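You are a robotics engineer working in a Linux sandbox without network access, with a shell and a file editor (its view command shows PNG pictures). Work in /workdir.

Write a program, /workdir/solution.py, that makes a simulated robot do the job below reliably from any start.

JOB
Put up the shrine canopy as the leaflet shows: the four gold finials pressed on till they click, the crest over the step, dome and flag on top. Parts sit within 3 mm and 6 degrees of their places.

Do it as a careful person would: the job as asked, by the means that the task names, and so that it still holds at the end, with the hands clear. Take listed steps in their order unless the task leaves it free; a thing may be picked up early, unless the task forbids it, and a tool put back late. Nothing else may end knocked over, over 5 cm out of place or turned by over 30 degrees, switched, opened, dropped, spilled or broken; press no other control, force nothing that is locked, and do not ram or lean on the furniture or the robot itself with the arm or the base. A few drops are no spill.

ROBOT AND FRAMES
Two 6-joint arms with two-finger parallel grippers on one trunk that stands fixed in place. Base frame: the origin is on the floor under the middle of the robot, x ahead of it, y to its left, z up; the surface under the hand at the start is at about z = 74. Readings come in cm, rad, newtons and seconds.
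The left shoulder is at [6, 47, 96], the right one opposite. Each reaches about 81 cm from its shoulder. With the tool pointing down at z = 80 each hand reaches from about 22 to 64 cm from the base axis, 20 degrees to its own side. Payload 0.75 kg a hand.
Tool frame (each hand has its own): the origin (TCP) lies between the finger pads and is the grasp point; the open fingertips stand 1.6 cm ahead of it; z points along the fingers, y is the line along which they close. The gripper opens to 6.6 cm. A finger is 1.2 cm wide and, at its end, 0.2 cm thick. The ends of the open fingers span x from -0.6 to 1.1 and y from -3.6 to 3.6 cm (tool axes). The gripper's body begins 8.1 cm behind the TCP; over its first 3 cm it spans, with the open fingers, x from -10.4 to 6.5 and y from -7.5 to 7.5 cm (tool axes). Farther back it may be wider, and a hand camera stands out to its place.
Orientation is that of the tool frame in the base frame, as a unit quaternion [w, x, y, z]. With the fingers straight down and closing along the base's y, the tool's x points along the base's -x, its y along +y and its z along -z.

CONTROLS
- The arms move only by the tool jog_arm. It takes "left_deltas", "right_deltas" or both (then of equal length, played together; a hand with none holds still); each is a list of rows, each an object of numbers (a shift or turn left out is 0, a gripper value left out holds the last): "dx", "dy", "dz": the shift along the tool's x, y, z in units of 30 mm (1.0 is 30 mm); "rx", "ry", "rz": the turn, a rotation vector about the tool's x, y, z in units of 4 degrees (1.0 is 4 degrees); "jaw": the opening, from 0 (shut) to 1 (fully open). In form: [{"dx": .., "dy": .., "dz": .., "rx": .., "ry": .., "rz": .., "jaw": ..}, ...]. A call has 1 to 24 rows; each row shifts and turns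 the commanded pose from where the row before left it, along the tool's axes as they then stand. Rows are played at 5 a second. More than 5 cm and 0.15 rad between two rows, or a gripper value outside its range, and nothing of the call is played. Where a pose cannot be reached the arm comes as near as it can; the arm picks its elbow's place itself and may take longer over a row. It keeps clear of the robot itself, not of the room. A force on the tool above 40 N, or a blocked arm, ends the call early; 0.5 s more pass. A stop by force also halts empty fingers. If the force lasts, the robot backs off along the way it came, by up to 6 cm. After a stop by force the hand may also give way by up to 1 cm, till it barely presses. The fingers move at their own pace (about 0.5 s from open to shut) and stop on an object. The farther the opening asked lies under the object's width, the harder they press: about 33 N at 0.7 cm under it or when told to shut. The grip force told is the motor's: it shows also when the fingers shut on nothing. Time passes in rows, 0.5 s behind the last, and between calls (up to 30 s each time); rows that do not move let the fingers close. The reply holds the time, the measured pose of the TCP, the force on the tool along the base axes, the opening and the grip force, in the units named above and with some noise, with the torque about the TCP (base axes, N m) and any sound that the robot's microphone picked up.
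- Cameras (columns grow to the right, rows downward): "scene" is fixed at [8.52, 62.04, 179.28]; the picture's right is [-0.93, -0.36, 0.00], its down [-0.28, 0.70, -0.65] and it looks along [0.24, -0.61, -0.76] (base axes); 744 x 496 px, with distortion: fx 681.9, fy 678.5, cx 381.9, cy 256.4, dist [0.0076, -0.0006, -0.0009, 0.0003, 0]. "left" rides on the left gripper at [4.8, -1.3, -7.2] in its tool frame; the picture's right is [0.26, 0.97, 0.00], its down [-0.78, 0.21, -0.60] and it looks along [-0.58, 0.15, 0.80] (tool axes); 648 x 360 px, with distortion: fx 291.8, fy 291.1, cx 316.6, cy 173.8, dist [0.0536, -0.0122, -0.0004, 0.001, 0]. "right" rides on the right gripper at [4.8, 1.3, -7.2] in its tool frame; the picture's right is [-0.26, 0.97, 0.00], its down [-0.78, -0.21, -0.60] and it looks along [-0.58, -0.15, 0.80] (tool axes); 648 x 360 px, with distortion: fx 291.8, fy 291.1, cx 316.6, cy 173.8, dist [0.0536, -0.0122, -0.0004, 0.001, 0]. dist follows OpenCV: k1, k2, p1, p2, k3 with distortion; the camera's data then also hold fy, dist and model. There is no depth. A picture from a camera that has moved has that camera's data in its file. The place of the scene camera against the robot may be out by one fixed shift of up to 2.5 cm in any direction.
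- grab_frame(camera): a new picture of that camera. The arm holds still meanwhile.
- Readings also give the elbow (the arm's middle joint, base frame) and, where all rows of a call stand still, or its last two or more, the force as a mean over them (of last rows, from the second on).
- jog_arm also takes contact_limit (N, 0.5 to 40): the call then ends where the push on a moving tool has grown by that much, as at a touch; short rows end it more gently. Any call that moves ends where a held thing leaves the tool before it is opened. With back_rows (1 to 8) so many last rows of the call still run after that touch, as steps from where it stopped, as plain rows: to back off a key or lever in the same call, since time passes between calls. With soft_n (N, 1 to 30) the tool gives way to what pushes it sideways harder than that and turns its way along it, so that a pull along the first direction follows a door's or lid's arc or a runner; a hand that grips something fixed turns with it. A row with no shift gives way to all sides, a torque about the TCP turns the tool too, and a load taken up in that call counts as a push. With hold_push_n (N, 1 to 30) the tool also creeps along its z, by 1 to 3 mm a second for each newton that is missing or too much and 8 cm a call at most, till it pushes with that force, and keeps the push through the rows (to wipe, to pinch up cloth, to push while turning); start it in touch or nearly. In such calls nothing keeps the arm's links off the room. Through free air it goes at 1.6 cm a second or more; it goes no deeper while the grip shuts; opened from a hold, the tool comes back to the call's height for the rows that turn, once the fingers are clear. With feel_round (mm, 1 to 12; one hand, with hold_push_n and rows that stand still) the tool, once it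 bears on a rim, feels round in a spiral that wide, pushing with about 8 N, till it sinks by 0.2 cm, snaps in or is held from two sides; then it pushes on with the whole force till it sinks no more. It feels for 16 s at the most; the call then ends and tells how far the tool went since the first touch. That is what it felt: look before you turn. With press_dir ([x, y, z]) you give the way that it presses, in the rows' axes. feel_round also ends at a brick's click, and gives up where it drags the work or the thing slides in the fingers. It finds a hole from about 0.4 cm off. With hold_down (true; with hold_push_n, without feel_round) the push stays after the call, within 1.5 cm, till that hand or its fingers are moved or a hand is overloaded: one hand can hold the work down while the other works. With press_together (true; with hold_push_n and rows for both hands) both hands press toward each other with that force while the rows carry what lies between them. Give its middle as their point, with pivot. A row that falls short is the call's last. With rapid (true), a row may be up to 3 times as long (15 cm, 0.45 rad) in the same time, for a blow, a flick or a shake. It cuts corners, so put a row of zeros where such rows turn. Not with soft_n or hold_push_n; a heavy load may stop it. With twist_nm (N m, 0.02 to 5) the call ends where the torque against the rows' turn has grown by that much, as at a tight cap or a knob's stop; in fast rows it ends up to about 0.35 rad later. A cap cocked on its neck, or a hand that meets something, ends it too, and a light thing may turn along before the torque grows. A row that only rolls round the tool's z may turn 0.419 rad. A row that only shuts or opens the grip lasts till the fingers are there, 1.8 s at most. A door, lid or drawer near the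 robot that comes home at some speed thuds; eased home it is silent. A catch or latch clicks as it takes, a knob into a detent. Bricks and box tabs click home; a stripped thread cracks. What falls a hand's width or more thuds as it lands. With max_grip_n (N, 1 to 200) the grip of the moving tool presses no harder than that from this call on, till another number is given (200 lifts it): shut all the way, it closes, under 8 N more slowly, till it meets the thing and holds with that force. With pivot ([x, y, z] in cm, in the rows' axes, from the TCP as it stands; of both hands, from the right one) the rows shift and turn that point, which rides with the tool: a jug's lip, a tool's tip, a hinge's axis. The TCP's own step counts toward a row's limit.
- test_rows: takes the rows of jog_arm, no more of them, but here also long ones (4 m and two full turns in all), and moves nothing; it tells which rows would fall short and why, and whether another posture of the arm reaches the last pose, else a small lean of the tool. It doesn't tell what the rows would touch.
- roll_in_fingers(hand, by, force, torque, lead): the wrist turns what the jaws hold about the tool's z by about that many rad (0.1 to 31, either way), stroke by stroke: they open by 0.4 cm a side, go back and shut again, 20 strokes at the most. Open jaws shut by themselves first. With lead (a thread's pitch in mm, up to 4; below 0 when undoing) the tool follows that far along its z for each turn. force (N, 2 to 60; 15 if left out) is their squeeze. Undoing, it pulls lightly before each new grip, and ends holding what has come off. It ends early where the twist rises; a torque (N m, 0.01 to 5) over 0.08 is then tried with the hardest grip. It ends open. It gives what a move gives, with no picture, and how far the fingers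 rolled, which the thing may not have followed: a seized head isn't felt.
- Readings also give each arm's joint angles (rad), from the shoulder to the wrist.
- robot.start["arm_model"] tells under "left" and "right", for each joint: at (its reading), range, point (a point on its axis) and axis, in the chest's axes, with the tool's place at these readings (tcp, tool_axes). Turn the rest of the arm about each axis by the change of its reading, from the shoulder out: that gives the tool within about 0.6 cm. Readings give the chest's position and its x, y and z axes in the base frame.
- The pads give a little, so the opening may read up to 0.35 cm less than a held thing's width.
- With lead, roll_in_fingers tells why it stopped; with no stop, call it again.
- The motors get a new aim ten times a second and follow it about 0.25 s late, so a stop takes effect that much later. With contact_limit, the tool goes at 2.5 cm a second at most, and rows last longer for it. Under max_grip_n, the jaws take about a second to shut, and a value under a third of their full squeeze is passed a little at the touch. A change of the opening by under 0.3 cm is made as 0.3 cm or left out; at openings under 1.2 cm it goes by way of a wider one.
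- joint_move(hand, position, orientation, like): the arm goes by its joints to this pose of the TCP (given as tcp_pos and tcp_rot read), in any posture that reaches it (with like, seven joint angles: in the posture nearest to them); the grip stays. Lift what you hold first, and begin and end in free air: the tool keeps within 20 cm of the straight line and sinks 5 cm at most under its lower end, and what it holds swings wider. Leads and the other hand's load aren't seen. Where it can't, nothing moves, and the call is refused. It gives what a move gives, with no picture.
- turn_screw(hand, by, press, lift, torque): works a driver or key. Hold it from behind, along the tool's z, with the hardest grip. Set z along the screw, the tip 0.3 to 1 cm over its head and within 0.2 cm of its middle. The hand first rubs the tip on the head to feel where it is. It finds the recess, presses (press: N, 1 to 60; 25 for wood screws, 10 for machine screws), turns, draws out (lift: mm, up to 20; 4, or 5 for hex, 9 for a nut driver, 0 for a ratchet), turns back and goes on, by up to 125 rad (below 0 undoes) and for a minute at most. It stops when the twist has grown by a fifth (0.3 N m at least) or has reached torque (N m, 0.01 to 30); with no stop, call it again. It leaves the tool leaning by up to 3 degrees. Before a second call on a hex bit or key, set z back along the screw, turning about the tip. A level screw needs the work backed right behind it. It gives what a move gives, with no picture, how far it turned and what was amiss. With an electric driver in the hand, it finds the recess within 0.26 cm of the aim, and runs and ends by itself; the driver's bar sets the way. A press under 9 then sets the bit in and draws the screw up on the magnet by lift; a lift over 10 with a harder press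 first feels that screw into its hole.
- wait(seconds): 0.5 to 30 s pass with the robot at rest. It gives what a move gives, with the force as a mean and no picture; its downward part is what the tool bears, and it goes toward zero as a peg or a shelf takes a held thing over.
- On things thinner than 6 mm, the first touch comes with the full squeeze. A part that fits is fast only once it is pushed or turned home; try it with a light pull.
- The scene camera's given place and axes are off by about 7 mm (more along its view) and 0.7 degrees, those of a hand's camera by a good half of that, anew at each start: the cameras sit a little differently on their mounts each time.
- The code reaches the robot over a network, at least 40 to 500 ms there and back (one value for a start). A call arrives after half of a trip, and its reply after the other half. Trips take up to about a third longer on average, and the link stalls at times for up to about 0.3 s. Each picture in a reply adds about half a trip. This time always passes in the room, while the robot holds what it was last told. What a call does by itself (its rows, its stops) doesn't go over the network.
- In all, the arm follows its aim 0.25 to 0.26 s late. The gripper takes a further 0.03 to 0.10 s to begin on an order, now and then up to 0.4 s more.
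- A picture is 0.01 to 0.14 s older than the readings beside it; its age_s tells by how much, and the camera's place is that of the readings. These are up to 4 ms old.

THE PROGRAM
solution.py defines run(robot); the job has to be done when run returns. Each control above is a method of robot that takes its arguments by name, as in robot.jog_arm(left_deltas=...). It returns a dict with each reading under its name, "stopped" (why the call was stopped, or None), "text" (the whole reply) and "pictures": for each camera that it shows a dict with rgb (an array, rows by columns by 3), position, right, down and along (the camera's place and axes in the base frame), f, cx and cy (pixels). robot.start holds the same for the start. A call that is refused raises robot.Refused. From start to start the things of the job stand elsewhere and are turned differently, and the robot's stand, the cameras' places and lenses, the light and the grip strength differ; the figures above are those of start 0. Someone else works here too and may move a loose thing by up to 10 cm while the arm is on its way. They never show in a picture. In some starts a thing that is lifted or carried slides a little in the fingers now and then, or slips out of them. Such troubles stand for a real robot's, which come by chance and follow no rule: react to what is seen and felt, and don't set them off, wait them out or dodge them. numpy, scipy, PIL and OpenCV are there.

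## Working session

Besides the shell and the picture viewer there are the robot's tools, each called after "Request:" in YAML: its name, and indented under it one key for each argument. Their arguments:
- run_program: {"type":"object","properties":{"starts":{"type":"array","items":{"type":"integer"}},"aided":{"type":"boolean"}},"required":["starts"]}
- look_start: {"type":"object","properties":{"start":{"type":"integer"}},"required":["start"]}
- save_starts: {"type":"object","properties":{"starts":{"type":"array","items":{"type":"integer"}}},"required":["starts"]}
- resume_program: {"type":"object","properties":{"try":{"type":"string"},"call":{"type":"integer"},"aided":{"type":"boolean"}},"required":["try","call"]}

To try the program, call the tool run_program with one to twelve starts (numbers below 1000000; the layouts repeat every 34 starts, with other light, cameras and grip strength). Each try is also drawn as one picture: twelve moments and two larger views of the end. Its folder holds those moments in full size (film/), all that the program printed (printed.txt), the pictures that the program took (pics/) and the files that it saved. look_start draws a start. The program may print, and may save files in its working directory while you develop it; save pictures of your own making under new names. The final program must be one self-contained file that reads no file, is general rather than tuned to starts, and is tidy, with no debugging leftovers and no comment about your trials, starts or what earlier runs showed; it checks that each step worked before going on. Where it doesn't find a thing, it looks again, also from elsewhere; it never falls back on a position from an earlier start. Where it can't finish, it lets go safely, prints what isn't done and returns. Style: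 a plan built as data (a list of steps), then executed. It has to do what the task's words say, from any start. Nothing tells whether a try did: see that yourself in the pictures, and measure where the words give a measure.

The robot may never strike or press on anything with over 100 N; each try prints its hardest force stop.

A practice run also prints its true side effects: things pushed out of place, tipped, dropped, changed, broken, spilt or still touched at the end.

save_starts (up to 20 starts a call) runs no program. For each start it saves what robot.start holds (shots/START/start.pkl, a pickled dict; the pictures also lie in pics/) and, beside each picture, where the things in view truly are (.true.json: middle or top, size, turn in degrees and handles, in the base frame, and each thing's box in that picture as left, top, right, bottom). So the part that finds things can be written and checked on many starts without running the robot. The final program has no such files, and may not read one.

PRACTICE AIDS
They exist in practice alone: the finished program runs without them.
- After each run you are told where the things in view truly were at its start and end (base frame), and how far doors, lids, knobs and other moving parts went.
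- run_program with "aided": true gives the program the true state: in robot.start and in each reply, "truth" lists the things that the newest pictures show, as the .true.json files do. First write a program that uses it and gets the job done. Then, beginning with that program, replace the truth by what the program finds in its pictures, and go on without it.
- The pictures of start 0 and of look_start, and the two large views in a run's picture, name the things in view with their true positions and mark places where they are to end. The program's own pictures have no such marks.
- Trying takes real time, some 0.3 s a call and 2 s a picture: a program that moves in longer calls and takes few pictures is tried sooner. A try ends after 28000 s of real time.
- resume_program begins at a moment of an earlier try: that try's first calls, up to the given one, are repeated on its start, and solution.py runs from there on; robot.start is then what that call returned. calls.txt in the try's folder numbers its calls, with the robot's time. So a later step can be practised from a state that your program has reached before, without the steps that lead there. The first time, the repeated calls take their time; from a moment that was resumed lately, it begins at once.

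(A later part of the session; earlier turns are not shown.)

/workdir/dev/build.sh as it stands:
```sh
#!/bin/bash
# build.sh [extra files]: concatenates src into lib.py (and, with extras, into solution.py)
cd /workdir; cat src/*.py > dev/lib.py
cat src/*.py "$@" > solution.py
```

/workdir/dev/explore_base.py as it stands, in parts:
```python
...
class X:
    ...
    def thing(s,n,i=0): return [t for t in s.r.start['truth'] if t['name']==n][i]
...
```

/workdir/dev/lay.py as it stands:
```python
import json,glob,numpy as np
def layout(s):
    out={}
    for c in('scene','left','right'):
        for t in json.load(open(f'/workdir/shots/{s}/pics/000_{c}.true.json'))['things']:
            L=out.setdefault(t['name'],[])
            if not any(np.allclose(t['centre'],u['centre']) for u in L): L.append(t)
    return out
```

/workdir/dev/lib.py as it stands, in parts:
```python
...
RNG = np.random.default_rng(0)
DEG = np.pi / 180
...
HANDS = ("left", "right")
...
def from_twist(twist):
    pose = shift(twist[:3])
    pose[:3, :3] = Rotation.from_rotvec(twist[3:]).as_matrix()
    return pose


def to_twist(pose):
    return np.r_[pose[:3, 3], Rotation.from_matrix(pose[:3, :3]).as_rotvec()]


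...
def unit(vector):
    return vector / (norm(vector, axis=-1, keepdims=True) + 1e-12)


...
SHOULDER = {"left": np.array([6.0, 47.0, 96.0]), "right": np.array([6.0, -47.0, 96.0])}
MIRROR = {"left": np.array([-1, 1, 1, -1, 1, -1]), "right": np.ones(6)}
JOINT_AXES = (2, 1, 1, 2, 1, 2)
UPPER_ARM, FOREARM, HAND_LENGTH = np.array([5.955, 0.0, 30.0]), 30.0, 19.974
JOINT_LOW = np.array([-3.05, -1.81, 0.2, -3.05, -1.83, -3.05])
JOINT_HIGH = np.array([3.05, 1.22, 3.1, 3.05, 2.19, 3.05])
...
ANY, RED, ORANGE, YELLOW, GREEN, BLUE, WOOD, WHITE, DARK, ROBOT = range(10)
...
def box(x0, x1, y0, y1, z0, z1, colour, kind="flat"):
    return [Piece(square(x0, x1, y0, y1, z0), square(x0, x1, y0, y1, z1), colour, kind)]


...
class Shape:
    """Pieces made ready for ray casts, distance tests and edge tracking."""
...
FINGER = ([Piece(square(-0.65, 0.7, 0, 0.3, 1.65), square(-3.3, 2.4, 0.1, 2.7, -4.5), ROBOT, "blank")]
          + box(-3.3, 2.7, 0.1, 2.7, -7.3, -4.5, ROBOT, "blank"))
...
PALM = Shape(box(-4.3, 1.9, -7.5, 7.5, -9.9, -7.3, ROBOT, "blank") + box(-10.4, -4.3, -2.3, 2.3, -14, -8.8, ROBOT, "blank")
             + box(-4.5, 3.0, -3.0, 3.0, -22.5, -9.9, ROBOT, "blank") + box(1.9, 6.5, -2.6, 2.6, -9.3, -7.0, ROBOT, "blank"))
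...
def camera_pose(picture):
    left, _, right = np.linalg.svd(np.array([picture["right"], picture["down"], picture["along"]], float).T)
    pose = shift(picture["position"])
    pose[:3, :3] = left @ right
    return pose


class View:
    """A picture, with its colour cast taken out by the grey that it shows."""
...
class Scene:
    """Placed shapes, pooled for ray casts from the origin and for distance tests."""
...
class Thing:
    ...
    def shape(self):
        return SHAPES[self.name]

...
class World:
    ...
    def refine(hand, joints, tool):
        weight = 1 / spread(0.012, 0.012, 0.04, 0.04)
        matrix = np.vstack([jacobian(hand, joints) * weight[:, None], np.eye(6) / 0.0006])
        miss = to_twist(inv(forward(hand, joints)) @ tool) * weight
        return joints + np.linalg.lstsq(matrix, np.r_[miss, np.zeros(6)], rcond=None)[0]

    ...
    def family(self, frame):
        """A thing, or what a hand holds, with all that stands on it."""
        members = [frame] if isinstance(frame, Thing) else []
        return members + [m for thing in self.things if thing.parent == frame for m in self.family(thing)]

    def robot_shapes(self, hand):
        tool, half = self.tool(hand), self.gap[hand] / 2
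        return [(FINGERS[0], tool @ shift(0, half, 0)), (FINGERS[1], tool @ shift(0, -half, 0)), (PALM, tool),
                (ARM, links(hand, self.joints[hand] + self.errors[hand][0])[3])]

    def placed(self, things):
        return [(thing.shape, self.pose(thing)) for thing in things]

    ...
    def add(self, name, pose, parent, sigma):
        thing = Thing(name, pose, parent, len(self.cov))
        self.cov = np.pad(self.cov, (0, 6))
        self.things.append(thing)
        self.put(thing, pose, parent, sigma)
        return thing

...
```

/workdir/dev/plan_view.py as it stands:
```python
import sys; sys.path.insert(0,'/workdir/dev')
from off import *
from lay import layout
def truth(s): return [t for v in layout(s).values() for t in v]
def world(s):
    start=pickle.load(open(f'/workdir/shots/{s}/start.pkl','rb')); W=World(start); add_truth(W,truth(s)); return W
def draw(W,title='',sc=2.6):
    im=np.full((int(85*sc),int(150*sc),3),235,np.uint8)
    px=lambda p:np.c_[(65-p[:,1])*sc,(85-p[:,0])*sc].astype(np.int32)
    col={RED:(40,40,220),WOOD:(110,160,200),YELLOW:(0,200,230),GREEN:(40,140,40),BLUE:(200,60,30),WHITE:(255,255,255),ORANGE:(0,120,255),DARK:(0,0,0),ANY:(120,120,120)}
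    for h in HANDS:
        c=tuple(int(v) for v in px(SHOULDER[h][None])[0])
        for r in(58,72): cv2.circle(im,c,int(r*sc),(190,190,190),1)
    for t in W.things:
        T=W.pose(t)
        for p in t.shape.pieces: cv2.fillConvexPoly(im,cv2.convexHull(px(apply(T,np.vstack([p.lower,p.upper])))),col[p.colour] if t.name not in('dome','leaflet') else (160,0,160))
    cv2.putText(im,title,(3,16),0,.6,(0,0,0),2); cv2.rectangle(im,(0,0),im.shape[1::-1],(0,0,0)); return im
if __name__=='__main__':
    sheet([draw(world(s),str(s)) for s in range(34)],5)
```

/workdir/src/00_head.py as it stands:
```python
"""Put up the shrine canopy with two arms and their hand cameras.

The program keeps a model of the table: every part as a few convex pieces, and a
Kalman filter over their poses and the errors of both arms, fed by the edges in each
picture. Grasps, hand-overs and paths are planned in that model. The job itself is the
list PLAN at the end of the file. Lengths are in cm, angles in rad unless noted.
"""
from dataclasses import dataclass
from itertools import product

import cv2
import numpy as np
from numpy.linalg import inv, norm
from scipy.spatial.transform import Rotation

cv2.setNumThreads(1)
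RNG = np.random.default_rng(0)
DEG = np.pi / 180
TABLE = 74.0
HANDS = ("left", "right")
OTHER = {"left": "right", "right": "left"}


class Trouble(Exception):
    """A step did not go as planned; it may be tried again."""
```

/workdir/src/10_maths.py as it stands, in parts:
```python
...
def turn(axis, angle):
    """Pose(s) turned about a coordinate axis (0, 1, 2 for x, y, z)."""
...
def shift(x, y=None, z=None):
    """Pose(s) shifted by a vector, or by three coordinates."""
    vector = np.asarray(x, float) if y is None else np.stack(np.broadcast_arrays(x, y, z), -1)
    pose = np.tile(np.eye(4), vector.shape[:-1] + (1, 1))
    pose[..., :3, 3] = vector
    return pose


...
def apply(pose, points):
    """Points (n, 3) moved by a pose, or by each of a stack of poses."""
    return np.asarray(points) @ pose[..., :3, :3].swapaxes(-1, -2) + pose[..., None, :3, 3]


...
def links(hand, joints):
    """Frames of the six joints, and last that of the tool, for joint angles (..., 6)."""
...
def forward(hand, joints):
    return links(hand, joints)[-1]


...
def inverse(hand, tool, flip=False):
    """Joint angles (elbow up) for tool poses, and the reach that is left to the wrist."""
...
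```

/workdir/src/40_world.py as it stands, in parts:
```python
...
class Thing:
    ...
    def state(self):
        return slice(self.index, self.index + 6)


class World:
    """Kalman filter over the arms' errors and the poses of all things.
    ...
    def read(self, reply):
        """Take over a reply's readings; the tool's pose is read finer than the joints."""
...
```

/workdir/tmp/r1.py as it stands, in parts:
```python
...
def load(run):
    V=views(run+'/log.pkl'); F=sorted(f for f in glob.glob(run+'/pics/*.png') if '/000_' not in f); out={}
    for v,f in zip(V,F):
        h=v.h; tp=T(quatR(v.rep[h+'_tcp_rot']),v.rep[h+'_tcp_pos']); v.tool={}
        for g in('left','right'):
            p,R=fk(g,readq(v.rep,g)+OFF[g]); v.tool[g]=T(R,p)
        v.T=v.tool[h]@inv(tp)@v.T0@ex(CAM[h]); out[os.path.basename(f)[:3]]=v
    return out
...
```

View /workdir/tmp/m1.png

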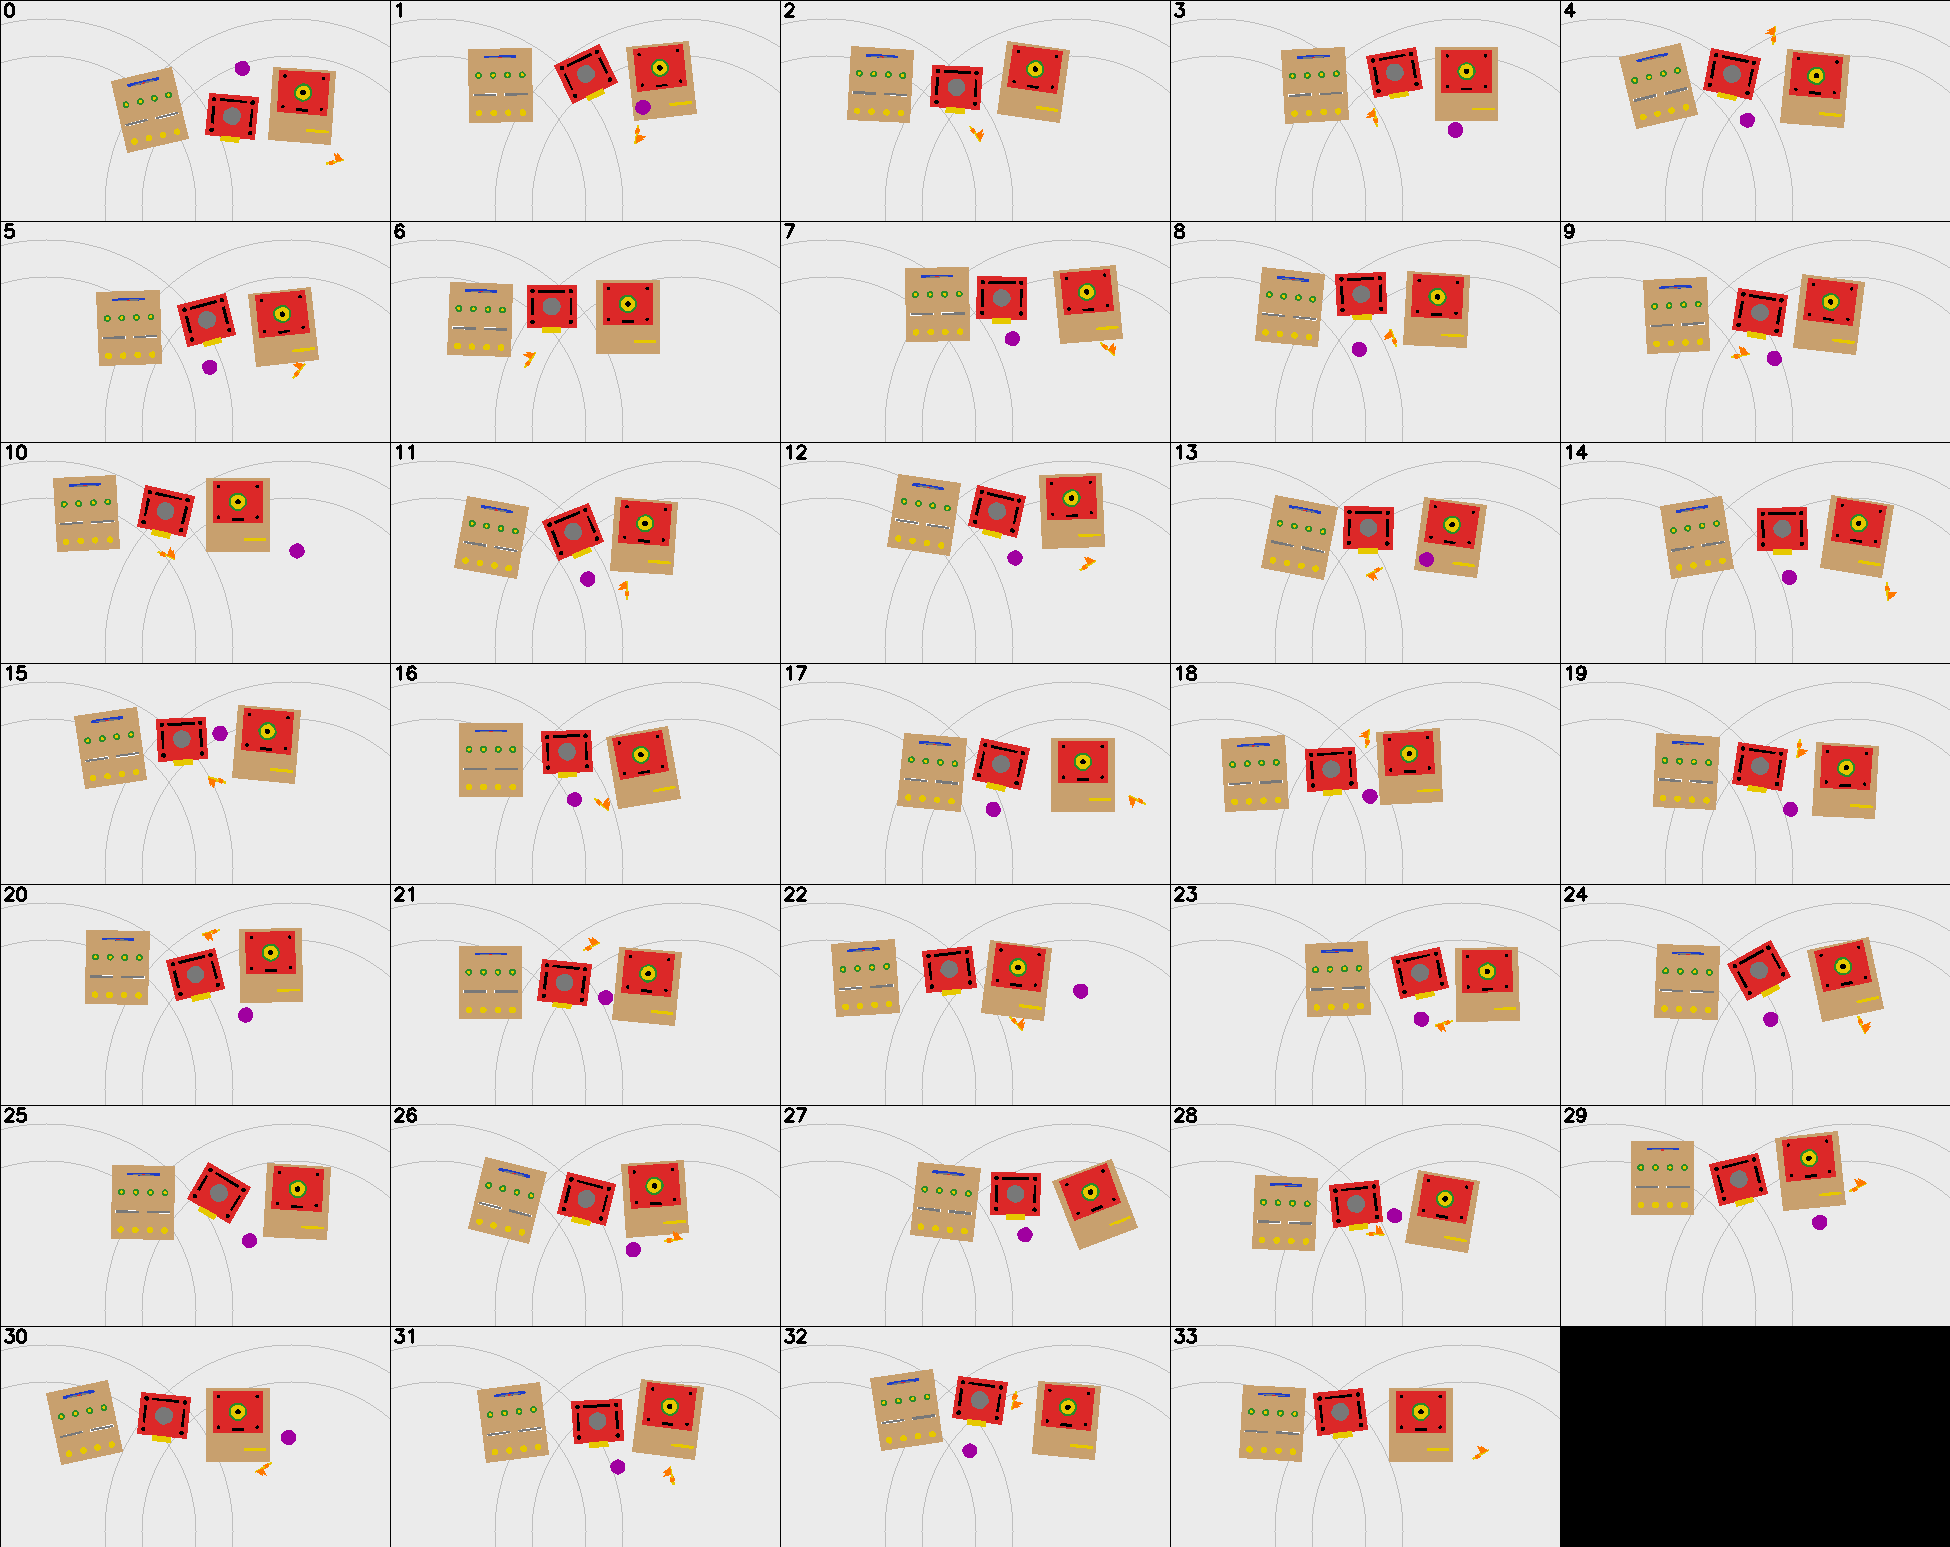

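```bash
cd /workdir && cat > dev/spy.py <<'EOF'


# ---- development harness (never part of the final program)
import pickle, time, os, traceback
np.set_printoptions(precision=2, suppress=True, linewidth=200)
class Spy:
    def __init__(s, robot):
        s.r = robot; s.start = robot.start; s.Refused = robot.Refused; s.log = [('start', {}, robot.start)]; s.last = robot.start
    def __getattr__(s, name):
        def call(**k):
            try: rep = getattr(s.r, name)(**k)
            except s.Refused as e:
                s.log.append((name, k, {'refused': str(e)})); print('REFUSED', name, e); raise
            slim = dict(rep); slim['pictures'] = {c: {a: b for a, b in p.items() if a != 'rgb'} for c, p in rep.get('pictures', {}).items()}
            s.log.append((name, k, slim))
            if 'clock' in rep: s.last = rep
            return rep
        return call
    def save(s): pickle.dump(s.log, open('log.pkl', 'wb'))
def tail(rep): return ' | '.join(l for l in rep['text'].split('\n') if not l.startswith(('left_', 'right_', 'chest', 'clock')))
EOF
cat > tmp/go.py <<'EOF'
DOWN=np.diag([-1.,1,-1,1])
def run(robot):
    r=Spy(robot); W=World(r.start); data=[]
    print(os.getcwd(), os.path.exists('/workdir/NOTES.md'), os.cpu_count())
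    def jm(h,q,tag):
        T=forward(h,q); t=r.last['clock']; q0=W.joints[h].copy()
        try: rep=r.joint_move(hand=h,position=T[:3,3].tolist(),orientation=np.roll(Rotation.from_matrix(T[:3,:3]).as_quat(),1).tolist(),like=np.insert(q,2,0).tolist())
        except r.Refused: return False
        W.read(rep); q1=W.joints[h].copy()
        W.read(r.wait(seconds=.5))
        data.append((h,tag,q,q0,q1,W.joints[h].copy(),rep['clock']-t))
        if rep['stopped']: print(rep['stopped'])
        return True
    try:
        home={h:inverse(h,shift(25,SHOULDER[h][1],108)@DOWN)[0] for h in HANDS}
        for h in HANDS: jm(h,home[h],'home')
        for h in HANDS:
            s=1 if h=='right' else -1
            for i in range(14):
                while True:
                    az=s*RNG.uniform(0,70)*DEG; d=RNG.uniform(30,72)
                    T=shift(SHOULDER[h]+[d*np.cos(az),d*np.sin(az),RNG.uniform(5,10)])@turn(2,az+RNG.uniform(-.8,.8))@turn(1,-RNG.uniform(0,70)*DEG)@DOWN@turn(2,RNG.choice([0,0,np.pi]))
                    q,left=inverse(h,T)
                    if left>2 and (q>JOINT_LOW).all() and (q<JOINT_HIGH).all() and T[0,3]<58 and abs(q[3])<2: break
                if not jm(h,q,'far'): continue
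                sg=RNG.choice([-1,1],6); amp=np.array([.03,.07,.04,.04,.04,.04])*np.array([1,.5,1,1,1,1])
                jm(h,q+sg*amp,'a'); jm(h,q-sg*amp,'b'); jm(h,q+sg*amp,'c')
            jm(h,home[h],'home')
    finally:
        r.save(); pickle.dump(data,open('data.pkl','wb'))
EOF
dev/build.sh dev/spy.py tmp/go.py
```

```text
(no output)
```

Request:
run_program:
  starts: [18,6,30]
  aided: true

```text
start 18: the program ran to its end; ended at 300 s after 232 calls; force stops 0; side effects: none; picture: runs/015_start18/film.png
truly, at the start (base frame, cm): canopy plinth middle [43.3, 2.9, 75.4], turned -87.0 degrees; pillar middle [45.9, 40.9, 82.4], turned -87.0 degrees; pillar middle [46.3, 35.3, 82.4], turned -87.0 degrees; pillar middle [46.6, 29.7, 82.4], turned -87.0 degrees; pillar middle [46.9, 24.1, 82.4], turned -87.0 degrees; back screen middle [53.4, 32.9, 80.7], turned -87.0 degrees; side railing middle [38.6, 38.0, 77.2], turned -87.0 degrees; side railing middle [39.3, 26.1, 77.2], turned -87.0 degrees; canopy roof middle [50.1, -27.0, 77.7], turned -87.0 degrees; dome middle [33.7, -11.9, 77.1], turned -87.0 degrees; saffron flag middle [56.1, -9.7, 74.4], turned 81.0 degrees; crest middle [35.9, -34.3, 77.6], turned -87.0 degrees; gold finial middle [31.5, 40.0, 77.7], turned -87.0 degrees; gold finial middle [31.8, 34.4, 77.7], turned -87.0 degrees; gold finial middle [32.1, 28.9, 77.7], turned -87.0 degrees; gold finial middle [32.4, 23.3, 77.7], turned -87.0 degrees
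truly, at the end (base frame, cm): canopy plinth middle [43.3, 2.9, 75.4], turned -87.0 degrees; pillar middle [45.9, 40.9, 82.4], turned -87.0 degrees; pillar middle [46.3, 35.3, 82.4], turned -87.0 degrees; pillar middle [46.6, 29.7, 82.4], turned -87.0 degrees; pillar middle [46.9, 24.1, 82.4], turned -87.0 degrees; back screen middle [53.4, 32.9, 80.7], turned -87.0 degrees; side railing middle [38.6, 38.0, 77.2], turned -87.0 degrees; side railing middle [39.3, 26.1, 77.2], turned -87.0 degrees; canopy roof middle [50.1, -27.0, 77.7], turned -87.0 degrees; dome middle [33.7, -11.9, 77.1], turned -87.0 degrees; crest middle [35.9, -34.3, 77.6], turned -87.0 degrees; gold finial middle [31.5, 40.0, 77.7], turned -87.0 degrees; gold finial middle [31.8, 34.4, 77.7], turned -87.0 degrees; gold finial middle [32.1, 28.9, 77.7], turned -87.0 degrees; gold finial middle [32.4, 23.3, 77.7], turned -87.0 degrees; pillar board middle [42.4, 32.2, 75.3], turned -87.0 degrees
/workdir/runs/015_start18 True 2

start 6: the program ran to its end; ended at 277 s after 232 calls; force stops 0; side effects: none; picture: runs/015_start6/film.png
truly, at the start (base frame, cm): canopy plinth middle [51.2, 2.8, 75.4], turned -90.0 degrees; pillar middle [51.4, 38.6, 82.4], turned -92.0 degrees; pillar middle [51.2, 33.0, 82.4], turned -92.0 degrees; pillar middle [51.0, 27.4, 82.4], turned -92.0 degrees; pillar middle [50.8, 21.8, 82.4], turned -92.0 degrees; back screen middle [58.1, 29.9, 80.7], turned -92.0 degrees; side railing middle [43.8, 36.5, 77.2], turned -92.0 degrees; side railing middle [43.4, 24.5, 77.2], turned -92.0 degrees; canopy roof middle [53.1, -26.5, 77.7], turned -90.0 degrees; dome middle [41.2, -6.3, 76.5], turned -100.0 degrees; saffron flag middle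 [32.3, 12.2, 74.4], turned 55.0 degrees; crest middle [38.7, -33.3, 77.6], turned -90.0 degrees; gold finial middle [36.9, 39.1, 77.7], turned -92.0 degrees; gold finial middle [36.7, 33.6, 77.7], turned -92.0 degrees; gold finial middle [36.5, 28.0, 77.7], turned -92.0 degrees; gold finial middle [36.3, 22.4, 77.7], turned -92.0 degrees
truly, at the end (base frame, cm): canopy plinth middle [51.2, 2.8, 75.4], turned -90.0 degrees; pillar middle [51.4, 38.6, 82.4], turned -92.0 degrees; pillar middle [51.2, 33.0, 82.4], turned -92.0 degrees; pillar middle [51.0, 27.4, 82.4], turned -92.0 degrees; pillar middle [50.8, 21.8, 82.4], turned -92.0 degrees; back screen middle [58.1, 29.9, 80.7], turned -92.0 degrees; side railing middle [43.8, 36.5, 77.2], turned -92.0 degrees; side railing middle [43.4, 24.5, 77.2], turned -92.0 degrees; canopy roof middle [53.1, -26.5, 77.7], turned -90.0 degrees; dome middle [41.2, -6.3, 76.5], turned -100.0 degrees; saffron flag middle [32.3, 12.2, 74.4], turned 55.0 degrees; crest middle [38.7, -33.3, 77.6], turned -90.0 degrees; gold finial middle [36.9, 39.1, 77.7], turned -92.0 degrees; gold finial middle [36.7, 33.6, 77.7], turned -92.0 degrees; gold finial middle [36.5, 28.0, 77.7], turned -92.0 degrees; gold finial middle [36.3, 22.4, 77.7], turned -92.0 degrees
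/workdir/runs/015_start6 True 2

start 30: the program ran to its end; ended at 319 s after 232 calls; force stops 0; side effects: none; picture: runs/015_start30/film.png
truly, at the start (base frame, cm): canopy plinth middle [49.6, 2.0, 75.4], turned -96.0 degrees; pillar middle [50.1, 41.5, 82.4], turned -78.0 degrees; pillar middle [51.3, 36.0, 82.4], turned -78.0 degrees; pillar middle [52.5, 30.5, 82.4], turned -78.0 degrees; pillar middle [53.6, 25.0, 82.4], turned -78.0 degrees; back screen middle [58.7, 34.7, 80.7], turned -78.0 degrees; side railing middle [43.3, 37.5, 77.2], turned -78.0 degrees; side railing middle [45.8, 25.8, 77.2], turned -78.0 degrees; canopy roof middle [52.0, -26.5, 77.7], turned -90.0 degrees; dome middle [42.2, -45.9, 77.1], turned -162.0 degrees; saffron flag middle [29.4, -36.9, 74.4], turned -152.0 degrees; crest middle [37.5, -33.1, 77.6], turned -90.0 degrees; gold finial middle [35.9, 38.4, 77.7], turned -78.0 degrees; gold finial middle [37.1, 32.9, 77.7], turned -78.0 degrees; gold finial middle [38.3, 27.5, 77.7], turned -78.0 degrees; gold finial middle [39.5, 22.0, 77.7], turned -78.0 degrees
truly, at the end (base frame, cm): canopy plinth middle [49.6, 2.0, 75.4], turned -96.0 degrees; pillar middle [50.1, 41.5, 82.4], turned -78.0 degrees; pillar middle [51.3, 36.0, 82.4], turned -78.0 degrees; pillar middle [52.5, 30.5, 82.4], turned -78.0 degrees; pillar middle [53.6, 25.0, 82.4], turned -78.0 degrees; back screen middle [58.7, 34.7, 80.7], turned -78.0 degrees; side railing middle [43.3, 37.5, 77.2], turned -78.0 degrees; side railing middle [45.8, 25.8, 77.2], turned -78.0 degrees; canopy roof middle [52.0, -26.5, 77.7], turned -90.0 degrees; dome middle [42.2, -45.9, 77.1], turned -162.0 degrees; saffron flag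 middle [29.4, -36.9, 74.4], turned -152.0 degrees; crest middle [37.5, -33.1, 77.6], turned -90.0 degrees; gold finial middle [35.9, 38.4, 77.7], turned -78.0 degrees; gold finial middle [37.1, 32.9, 77.7], turned -78.0 degrees; gold finial middle [38.3, 27.5, 77.7], turned -78.0 degrees; gold finial middle [39.5, 22.0, 77.7], turned -78.0 degrees
/workdir/runs/015_start30 True 2
```

```bash
cd /workdir
cat > tmp/fr1.py <<'EOF'
import sys; sys.path.insert(0,'/workdir/dev')
from off import *
def grav(h,q):
    F=links(h,q); P=[(1,apply(F[1],[UPPER_ARM*.55])[0],.8),(2,apply(F[2],[(0,0,12)])[0],.35),(3,apply(F[3],[(0,0,-5)])[0],.45),(5,apply(F[5],[(0,0,8)])[0],.8)]
    return np.array([sum(m*np.cross(p-F[j][:3,3],(0,0,-.0981))@F[j][:3,JOINT_AXES[j]] for k,p,m in P if k>=j) for j in range(6)])*MIRROR[h]
if __name__=='__main__':
  for s in(18,6,30):
    D=pickle.load(open(f'runs/015_start{s}/data.pkl','rb'))
    for h in HANDS:
        R=[d for d in D if d[0]==h and d[1] in 'bc']
        e=np.array([d[5]-d[2] for d in R])*1000; sg=np.sign([d[5]-d[3] for d in R]); g=np.array([grav(h,d[2]) for d in R]); late=np.array([d[5]-d[4] for d in R])*1000
        print(s,h,'late',np.abs(late).mean(0))
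        for j in range(6):
            A=np.c_[np.ones(len(R)),sg[:,j],g[:,j],sg[:,j]*abs(g[:,j])]
            if j in(0,5): A=A[:,:2]
            c=np.linalg.lstsq(A,e[:,j],rcond=None)[0]; print('   j',j,c,'res %.1f'%np.std(e[:,j]-A@c),'g %.1f..%.1f'%(g[:,j].min(),g[:,j].max()))
    print([(round(np.abs(d[2]-d[3]).max(),2),round(d[6],1)) for d in D if d[1] in('far',)][:10])
EOF
python3 tmp/fr1.py | sed 's/np.float64//g'
```

```text
18 left late [1.64 1.66 2.92 2.86 2.26 1.97]
   j 0 [ 0.25 -1.78] res 1.6 g -0.0..-0.0
   j 1 [ 2.1  -8.53  3.09 -1.43] res 1.6 g 3.3..9.6
   j 2 [18.21  9.24 -3.16 -4.3 ] res 2.1 g 3.5..4.3
   j 3 [-0.51 -3.16 10.96  3.5 ] res 3.3 g -0.4..0.5
   j 4 [-0.01 -4.05  8.66 -3.74] res 3.0 g -0.2..0.3
   j 5 [ 0.03 -2.69] res 3.7 g -0.0..0.0
18 right late [1.23 2.04 2.91 3.42 3.57 3.39]
   j 0 [ 0.06 -2.12] res 1.1 g 0.0..0.0
   j 1 [  1.08 -10.31   3.34  -1.39] res 1.5 g 2.4..8.4
   j 2 [22.66  1.45 -3.98 -2.3 ] res 2.0 g 3.5..4.4
   j 3 [-0.1  -1.9   9.45  0.02] res 5.1 g -0.4..0.4
   j 4 [-0.97 -3.08  8.61 -0.77] res 2.2 g -0.2..0.4
   j 5 [-0.68 -2.14] res 6.3 g -0.0..0.0
[((1.81), 2.2), ((1.86), 2.2), ((1.39), 2.3), ((1.36), 2.3), ((0.49), 1.2), ((0.96), 1.6), ((2.62), 2.7), ((2.88), 2.9), ((2.6), 2.8), ((1.15), 2.2)]
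6 left late [1.62 1.79 2.82 3.01 2.24 1.6 ]
   j 0 [ 0.   -1.82] res 1.4 g -0.0..-0.0
   j 1 [ 4.95 -8.34  2.65 -1.65] res 1.1 g 3.3..9.6
   j 2 [-7.94  9.02  3.39 -3.72] res 2.2 g 3.5..4.3
   j 3 [-1.39 -1.96 12.73 -4.65] res 3.9 g -0.4..0.5
   j 4 [ 0.41 -2.8   7.79 -7.02] res 2.2 g -0.2..0.3
   j 5 [ 0.51 -0.85] res 3.8 g -0.0..0.0
6 right late [1.78 1.9  2.72 2.87 2.73 3.13]
   j 0 [ 0.07 -2.01] res 1.5 g 0.0..0.0
   j 1 [ 4.48 -8.78  2.6  -1.45] res 1.2 g 2.4..8.4
   j 2 [-11.93  -2.97   4.65  -0.59] res 2.1 g 3.5..4.4
   j 3 [-2.05 -2.42  7.52 -0.35] res 5.1 g -0.4..0.4
   j 4 [ 0.69 -3.14  0.63 -3.13] res 2.7 g -0.2..0.4
   j 5 [ 1.36 -2.51] res 6.6 g -0.0..0.0
[((1.81), 2.1), ((1.86), 2.1), ((1.39), 2.2), ((1.35), 2.2), ((0.49), 1.1), ((0.96), 1.5), ((2.62), 2.7), ((2.88), 2.9), ((2.61), 2.6), ((1.15), 2.1)]
30 left late [1.7  1.55 3.04 2.95 3.21 1.95]
   j 0 [ 0.31 -2.74] res 1.3 g -0.0..-0.0
   j 1 [ 2.49 -8.27  2.9  -1.43] res 1.4 g 3.3..9.6
   j 2 [ 12.31 -17.78  -1.36   3.25] res 2.0 g 3.5..4.3
   j 3 [-0.25 -2.98  5.13  6.12] res 3.6 g -0.4..0.5
   j 4 [-0.59 -3.97 17.19  2.3 ] res 1.9 g -0.2..0.3
   j 5 [ 1.69 -0.7 ] res 4.2 g -0.0..0.0
30 right late [1.52 1.96 3.31 2.71 2.64 1.69]
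   j 0 [-0.16 -2.38] res 1.3 g 0.0..0.0
   j 1 [ 2.31 -8.02  3.06 -1.78] res 1.6 g 2.4..8.4
   j 2 [-1.19 -6.86  1.9   0.29] res 2.1 g 3.5..4.4
   j 3 [ 0.3  -0.8  12.05 -8.69] res 5.3 g -0.4..0.4
   j 4 [-1.18 -3.68 11.96  1.75] res 3.0 g -0.2..0.4
   j 5 [-0.55 -3.72] res 5.2 g -0.0..0.0
[((1.81), 2.3), ((1.86), 2.3), ((1.39), 2.4), ((1.36), 2.4), ((0.49), 1.3), ((0.95), 1.7), ((2.62), 2.9), ((2.88), 3.0), ((2.61), 2.9), ((1.16), 2.2)]
```

```bash
cd /workdir && cat > src/50_room.py <<'EOF'
# ---------------------------------------------------------------- free room and paths

def fill(piece, layers, across, deep):
    """Balls that fill a four-sided piece, in layers given as shares of its height."""
    balls = []
    for share in layers:
        corners = piece.lower + share * (piece.upper - piece.lower)
        low, high = corners[0], corners[2]
        radius = max(0.2, min((high[0] - low[0]) / across, (high[1] - low[1]) / deep) * 0.58)
        inset = np.minimum(radius * 0.85, (high - low) / 2)
        for x, y in product(np.linspace(0, 1, across), np.linspace(0, 1, deep)):
            centre = low + inset + (high - low - 2 * inset) * (x, y, 0)
            balls.append([*centre, radius + 0.03 * max(0, -centre[2])])
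    return np.array(balls)


FINGER_BALLS = np.vstack([fill(FINGER[0], (0.04, 0.15, 0.28, 0.45, 0.67, 0.92), 3, 1), fill(FINGER[1], (0.4,), 3, 1)])
PALM_BALLS = np.vstack([fill(piece, *grid) for piece, grid in zip(
    PALM.pieces, (((0.5,), 3, 6), ((0.25, 0.75), 3, 2), ((0.1, 0.35, 0.6, 0.85), 2, 2), ((0.5,), 2, 2)))])
ARM_BALLS = np.array([(0, 0, -z, 3.4) for z in range(2, 32, 5)], float)


def carried(balls, pose):
    centres = apply(pose, balls[:, :3])
    return np.concatenate([centres, np.broadcast_to(balls[:, 3:], centres.shape[:-1] + (1,))], -1)


def hand_balls(gap):
    finger = FINGER_BALLS + (0, gap / 2, 0, 0)
    return np.vstack([finger, finger * (1, -1, 1, 1), PALM_BALLS])


def shape_balls(shape):
    cells = np.round(shape.points / max(1.0, shape.radius / 6)).astype(int)
    points = shape.points[np.unique(cells, axis=0, return_index=True)[1]]
    return np.c_[points, np.full(len(points), 0.3)]


def solve(hand, tools, near=None):
    """Joint angles for tool poses, and how awkward they are (infinite if out of reach)."""
    options, costs = [], []
    for flip in (False, True):
        joints, reach = inverse(hand, tools, flip)
        spare = np.minimum(joints - JOINT_LOW, JOINT_HIGH - joints).min(-1)
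        cost = (0.25 * joints[..., 3] ** 2 + 6 * np.maximum(0, 0.5 - np.abs(joints[..., 4])) + 0.05 * joints[..., 5] ** 2
                + 0.05 * np.maximum(0, 7 - reach) ** 2 + 5 * np.maximum(0, 0.25 - spare))
        if near is not None:
            cost = np.abs(joints - near).sum(-1)
        options.append(joints)
        costs.append(np.where((reach > (0.9 if near is None else 0.2)) & (spare > (0.07 if near is None else 0)), cost, np.inf))
    return np.where((costs[0] <= costs[1])[..., None], *options), np.minimum(*costs)


class Room:
    """The free room for one arm, with what it holds, among the table and some shapes."""

    def __init__(self, hand, placed, gap, load=()):
        self.hand, self.scene = hand, Scene(placed)
        self.balls = np.vstack([hand_balls(gap)] + [carried(shape_balls(shape), pose) for shape, pose in load])

    def at(self, joints, limit=2.5):
        frames = links(self.hand, joints)
        balls = np.concatenate([carried(self.balls, frames[-1]), carried(ARM_BALLS, frames[3])], -2)
        return np.minimum(self.scene.room(balls, limit), (balls[..., 2] - balls[..., 3]).min(-1) - TABLE)

    def passes(self, start, goal, margin, ends):
        """Whether the joint-linear move keeps a margin; it may be less close to tight ends."""
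        count = int(np.abs(goal - start) @ (45, 45, 35, 15, 22, 10) / 1.6) + 2
        joints = start + np.linspace(0, 1, count)[:, None] * (goal - start)
        need = np.full(count, margin)
        for end, room in ends:
            need = np.minimum(need, room - 0.15 + 0.15 * np.abs(joints - end) @ (15, 15, 12, 5, 7, 3))
        return all((self.at(joints[part]) >= need[part]).all() for part in (slice(2, None, 5), slice(None)) if len(joints[part]))

    def path(self, start, goal):
        """Postures, up to the goal, between which joint-linear moves are free."""
        ends = list(zip((start, goal), self.at(np.array([start, goal]))))
        lifts = shift([(0, 0, 5), (0, 0, 10), (0, 0, 16)])
        nearby = []
        for end in (start, goal):
            tool = forward(self.hand, end)
            inward = shift(unit(SHOULDER[self.hand] - tool[:3, 3]) * (7, 7, 0))
            tools = np.concatenate([lifts @ tool, lifts @ inward @ tool, lifts @ tool @ shift(0, 0, -7)])
            joints, apart = solve(self.hand, tools, end)
            nearby.append(joints[apart < 2.5])
        share = RNG.uniform(0, 1, (40, 1))
        middle = start + share * (goal - start) + RNG.normal((0, -0.4, -0.1, 0, 0, 0), (0.3, 0.3, 0.3, 0.3, 0.4, 0.5), (40, 6))
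        vias = np.clip(np.vstack(nearby + [middle]), JOINT_LOW + 0.05, JOINT_HIGH - 0.05)
        nodes = np.vstack([start, goal, vias[self.at(vias) > 1.2]])
        for margin in (1.8, 0.8):
            lengths = np.abs(nodes[:, None] - nodes) @ (3, 3, 2, 1, 1, 0.5) + 0.5
            free = set()
            for _ in range(150):
                distance, before = dijkstra(np.where(np.isfinite(lengths), lengths, 0), indices=1, return_predecessors=True)
                if np.isinf(distance[0]):
                    break
                route = [0]
                while route[-1] != 1:
                    route.append(before[route[-1]])
                for a, b in zip(route, route[1:]):
                    if (a, b) not in free and not self.passes(nodes[a], nodes[b], margin, ends):
                        lengths[a, b] = lengths[b, a] = np.inf
                        break
                    free.add((a, b))
                else:
                    return nodes[route[1:]]
        raise Trouble(f"no free way for the {self.hand} arm")


EOF
cat > src/60_rig.py <<'EOF'
# ---------------------------------------------------------------- moving the arms

DOWN = np.diag([-1.0, 1.0, -1.0, 1.0])
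HOME = {hand: inverse(hand, shift(SHOULDER[hand] + (20, 0, 12)) @ DOWN)[0] for hand in HANDS}
BASES = [(Shape(box(-16, 9, -11, 11, -24, -13, ROBOT, "blank") + box(-6, 6, -6, 6, -13, 6, ROBOT, "blank")),
          shift(SHOULDER[hand])) for hand in HANDS]
MASSES = ((1, 0.55 * UPPER_ARM, 0.8), (2, (0, 0, 12), 0.35), (3, (0, 0, -5), 0.45), (5, (0, 0, 8), 0.8))
FULL_GAP = 6.6


def friction_band(hand, joints):
    """Middle and half width of the band, beyond its aim, in which each joint comes to rest."""
    frames, torque = links(hand, joints), np.zeros(6)
    for link, centre, mass in MASSES:
        point = apply(frames[link], [centre])[0]
        for k in range(link + 1):
            torque[k] += np.cross(point - frames[k][:3, 3], (0, 0, -0.0981 * mass)) @ frames[k][:3, JOINT_AXES[k]]
    torque *= MIRROR[hand]
    middle = np.array([0, 2.5, 0, 0, 0, 0]) + torque * (0, 2.9, 1.5, 10, 9, 0)
    half = np.array([2.1, 8.6, 6.0, 2.5, 3.5, 2.0]) + np.abs(torque) * (0, 1.5, 0, 0, 0, 0)
    return middle / 1000, half / 1000


def row(step):
    twist = to_twist(step)
    return dict(zip(("dx", "dy", "dz", "rx", "ry", "rz"), (twist / np.repeat([3.0, 4 * DEG], 3)).tolist()))


class Rig:
    """The robot's controls, in terms of true poses in the model."""

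    def __init__(self, robot):
        self.robot, self.world = robot, World(robot.start)
        self.aim = dict(self.world.joints)

    def call(self, control, **arguments):
        try:
            reply = getattr(self.robot, control)(**arguments)
        except self.robot.Refused as refusal:
            raise Trouble(f"{control} was refused: {refusal}") from None
        self.world.read(reply)
        self.reply = reply
        if reply["stopped"]:
            self.aim = dict(self.world.joints)
            raise Trouble(f"{control} was stopped: {reply['stopped']}")
        return reply

    def posture(self, hand):
        return self.world.joints[hand] + self.world.errors[hand][0]

    def held(self, hand):
        return next((thing for thing in self.world.things if thing.parent == hand), None)

    def obstacles(self, hand, without=()):
        """All shapes but this arm's own, its load's, and those of some things."""
        world = self.world
        skipped = world.family(hand) + list(without)
        return world.placed([t for t in world.things if t not in skipped]) + world.robot_shapes(OTHER[hand]) + BASES

    def room(self, hand):
        back = inv(self.world.tool(hand))
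        load = [(shape, back @ pose) for shape, pose in self.world.placed(self.world.family(hand))]
        return Room(hand, self.obstacles(hand), self.world.gap[hand], load)

    def aims(self, hand, postures):
        """Aims that lead through true postures, each after one that takes up the joints' slack."""
        aims, before, aim = [], self.world.joints[hand], self.aim[hand]
        for joints in np.asarray(postures) - self.world.errors[hand][0]:
            middle, half = friction_band(hand, joints)
            way = np.clip((joints - before) / 0.004, -1, 1)
            lead = way * half - middle + (1 - np.abs(way)) * np.clip(aim - before + middle, -half, half)
            aims.append((before + lead, joints + lead))
            before, aim = joints, joints + lead
        return aims

    def swing(self, hand, aim):
        tool = forward(hand, aim)
        self.aim[hand] = aim
        self.call("joint_move", hand=hand, position=tool[:3, 3].tolist(), like=np.insert(aim, 2, 0).tolist(),
                  orientation=np.roll(Rotation.from_matrix(tool[:3, :3]).as_quat(), 1).tolist())

    def travel(self, hand, goal):
        """Go to a posture on a free path."""
        for posture in self.room(hand).path(self.posture(hand), goal):
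            start = self.posture(hand)
            tools = forward(hand, np.array([start, (start + posture) / 2, posture]))[:, :3, 3]
            bulge = tools[1] - (tools[0] + tools[2]) / 2
            parts = 1 + int(max(norm(bulge) / 9, -bulge[2] / 2.5))
            for part in range(1, parts + 1):
                self.swing(hand, self.aims(hand, [start + (posture - start) * part / parts])[0][1])
        self.rest()

    def park(self, hand):
        if np.abs(self.posture(hand) - HOME[hand]).max() > 0.15:
            self.travel(hand, HOME[hand])

    def rest(self):
        self.call("wait", seconds=0.5)

    def play(self, hand, aims, **options):
        """Jog through aims, and let the arm come to rest."""
        tools = forward(hand, np.array([self.aim[hand], *aims]))
        rows = [row(inv(a) @ b) for a, b in zip(tools, tools[1:])] + [{}]
        self.aim[hand] = aims[-1]
        for first in range(0, len(rows), 24):
            self.call("jog_arm", **{f"{hand}_deltas": rows[first:first + 24]}, **options)

    def glide(self, hand, goal, step=1.0, pivot=(0, 0, 0)):
        """Take the tool straight to a pose nearby; a turn is about a point in its frame."""
        now, lever = self.world.tool(hand), shift(pivot)
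        twist = to_twist(inv(now @ lever) @ goal @ lever)
        count = int(max(norm(twist[:3]), norm(twist[3:]) * 20) / step) + 1
        model = inv(now) @ forward(hand, self.posture(hand))
        postures = [self.posture(hand)]
        for share in np.arange(1, count + 1) / count:
            joints, apart = solve(hand, now @ lever @ from_twist(share * twist) @ inv(lever) @ model, postures[-1])
            if apart > 1.2:
                raise Trouble(f"the {hand} arm cannot follow a straight line there")
            postures.append(joints)
        pairs = self.aims(hand, postures[1:])
        self.play(hand, [pairs[0][0]] + [aim for _, aim in pairs])

    def nudge(self, hand, step):
        """Shift the aim without turning it, which disturbs the arm least."""
        count = int(norm(step) / 0.4) + 1
        tools = shift(np.outer(np.arange(1, count + 1) / count, step)) @ forward(hand, self.aim[hand])
        aims, apart = solve(hand, tools, self.aim[hand])
        if apart.max() > 1.2:
            raise Trouble(f"the {hand} arm cannot reach on")
        self.play(hand, aims)

    def jaws(self, hand, gap):
        self.call("jog_arm", **{f"{hand}_deltas": [{"jaw": float(np.clip(gap / FULL_GAP, 0, 1))}, {}]})

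    def picture(self, hand):
        world = self.world
        picture = self.robot.grab_frame(camera=hand)["pictures"][hand]
        tool = camera_pose(picture) @ inv(world.lens[hand].mount)
        world.joints[hand] = world.refine(hand, world.joints[hand], tool)
        return View(hand, world.lens[hand], picture["rgb"], world.joints[hand])


EOF
sed -i 's/^from scipy.spatial.transform import Rotation/from scipy.sparse.csgraph import dijkstra\nfrom scipy.spatial.transform import Rotation/' src/00_head.py
cat > tmp/go.py <<'EOF'
def run(robot):
    r=Spy(robot); R=Rig(r); W=R.world; data=[]
    try:
        for h in HANDS: R.park(h)
        for h in HANDS:
            s=1 if h=='right' else -1
            for i in range(10):
                while True:
                    az=s*RNG.uniform(0,70)*DEG; d=RNG.uniform(42,68)
                    T=shift(SHOULDER[h]+[d*np.cos(az),d*np.sin(az),RNG.uniform(3,6)])@turn(2,az+RNG.uniform(-.6,.6))@turn(1,-RNG.uniform(0,70)*DEG)@DOWN@turn(2,RNG.choice([0,0,np.pi]))
                    q,c=solve(h,shift(0,0,3)@T)
                    if c<2 and T[0,3]<58: break
                R.travel(h,q)
                tip=apply(inv(T),[T[:3,3]-(0,0,6)]); goal=apply(T,tip)[0]
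                err=lambda:apply(W.tool(h),tip)[0]-goal
                rad=unit((goal-SHOULDER[h])*(1,1,0)); Rm=np.array([rad,np.cross((0,0,1),rad),(0,0,1)])
                L=[Rm@err()]
                R.glide(h,shift(0,0,.8)@T); L.append(Rm@err())
                for k in range(9):
                    e=err(); R.nudge(h,np.r_[-.8*e[:2],-.1]); L.append(Rm@err())
                data.append((h,q,np.array(L)))
            R.park(h)
    except Exception: traceback.print_exc()
    finally:
        r.save(); pickle.dump(data,open('data.pkl','wb'))
EOF
dev/build.sh dev/spy.py tmp/go.py; cd dev; python3 -c "
from lib import *
print(len(hand_balls(2)),FINGER_BALLS.round(2)[::2], PALM_BALLS[[0,17,18,29,30,45,46]].round(1))"
```

```text
92 [[-0.56  0.2   1.4   0.23]
 [ 0.57  0.2   1.4   0.23]
 [-0.05  0.33  0.73  0.37]
 [-0.97  0.45 -0.07  0.5 ]
 [ 0.75  0.45 -0.07  0.5 ]
 [-0.19  0.59 -1.12  0.67]
 [-1.72  0.77 -2.47  0.9 ]
 [ 1.14  0.77 -2.47  0.9 ]
 [-0.41  0.97 -4.01  1.15]
 [-2.31  1.09 -6.18  1.35]
 [ 1.71  1.09 -6.18  1.35]] [[ -3.3  -6.5  -8.6   1.5]
 [  0.9   6.5  -8.6   1.5]
 [ -9.4  -1.3 -12.7   1.6]
 [ -5.3   1.3 -10.1   1.5]
 [ -3.   -1.5 -21.2   2.4]
 [  1.5   1.5 -11.8   2.1]
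 [  3.   -1.5  -8.2   1.6]]
```

Request:
run_program:
  starts: [18]
  aided: true

```text
start 18: the program ran to its end; ended at 311 s after 251 calls; force stops 0; side effects: none; picture: runs/016_start18/film.png
truly, at the start (base frame, cm): canopy plinth middle [43.3, 2.9, 75.4], turned -87.0 degrees; pillar middle [45.9, 40.9, 82.4], turned -87.0 degrees; pillar middle [46.3, 35.3, 82.4], turned -87.0 degrees; pillar middle [46.6, 29.7, 82.4], turned -87.0 degrees; pillar middle [46.9, 24.1, 82.4], turned -87.0 degrees; back screen middle [53.4, 32.9, 80.7], turned -87.0 degrees; side railing middle [38.6, 38.0, 77.2], turned -87.0 degrees; side railing middle [39.3, 26.1, 77.2], turned -87.0 degrees; canopy roof middle [50.1, -27.0, 77.7], turned -87.0 degrees; dome middle [33.7, -11.9, 77.1], turned -87.0 degrees; saffron flag middle [56.1, -9.7, 74.4], turned 81.0 degrees; crest middle [35.9, -34.3, 77.6], turned -87.0 degrees; gold finial middle [31.5, 40.0, 77.7], turned -87.0 degrees; gold finial middle [31.8, 34.4, 77.7], turned -87.0 degrees; gold finial middle [32.1, 28.9, 77.7], turned -87.0 degrees; gold finial middle [32.4, 23.3, 77.7], turned -87.0 degrees
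truly, at the end (base frame, cm): canopy plinth middle [43.3, 2.9, 75.4], turned -87.0 degrees; pillar middle [45.9, 40.9, 82.4], turned -87.0 degrees; pillar middle [46.3, 35.3, 82.4], turned -87.0 degrees; pillar middle [46.6, 29.7, 82.4], turned -87.0 degrees; pillar middle [46.9, 24.1, 82.4], turned -87.0 degrees; back screen middle [53.4, 32.9, 80.7], turned -87.0 degrees; side railing middle [38.6, 38.0, 77.2], turned -87.0 degrees; side railing middle [39.3, 26.1, 77.2], turned -87.0 degrees; canopy roof middle [50.1, -27.0, 77.7], turned -87.0 degrees; dome middle [33.7, -11.9, 77.1], turned -87.0 degrees; crest middle [35.9, -34.3, 77.6], turned -87.0 degrees; gold finial middle [31.5, 40.0, 77.7], turned -87.0 degrees; gold finial middle [31.8, 34.4, 77.7], turned -87.0 degrees; gold finial middle [32.1, 28.9, 77.7], turned -87.0 degrees; gold finial middle [32.4, 23.3, 77.7], turned -87.0 degrees; pillar board middle [42.4, 32.2, 75.3], turned -87.0 degrees
```

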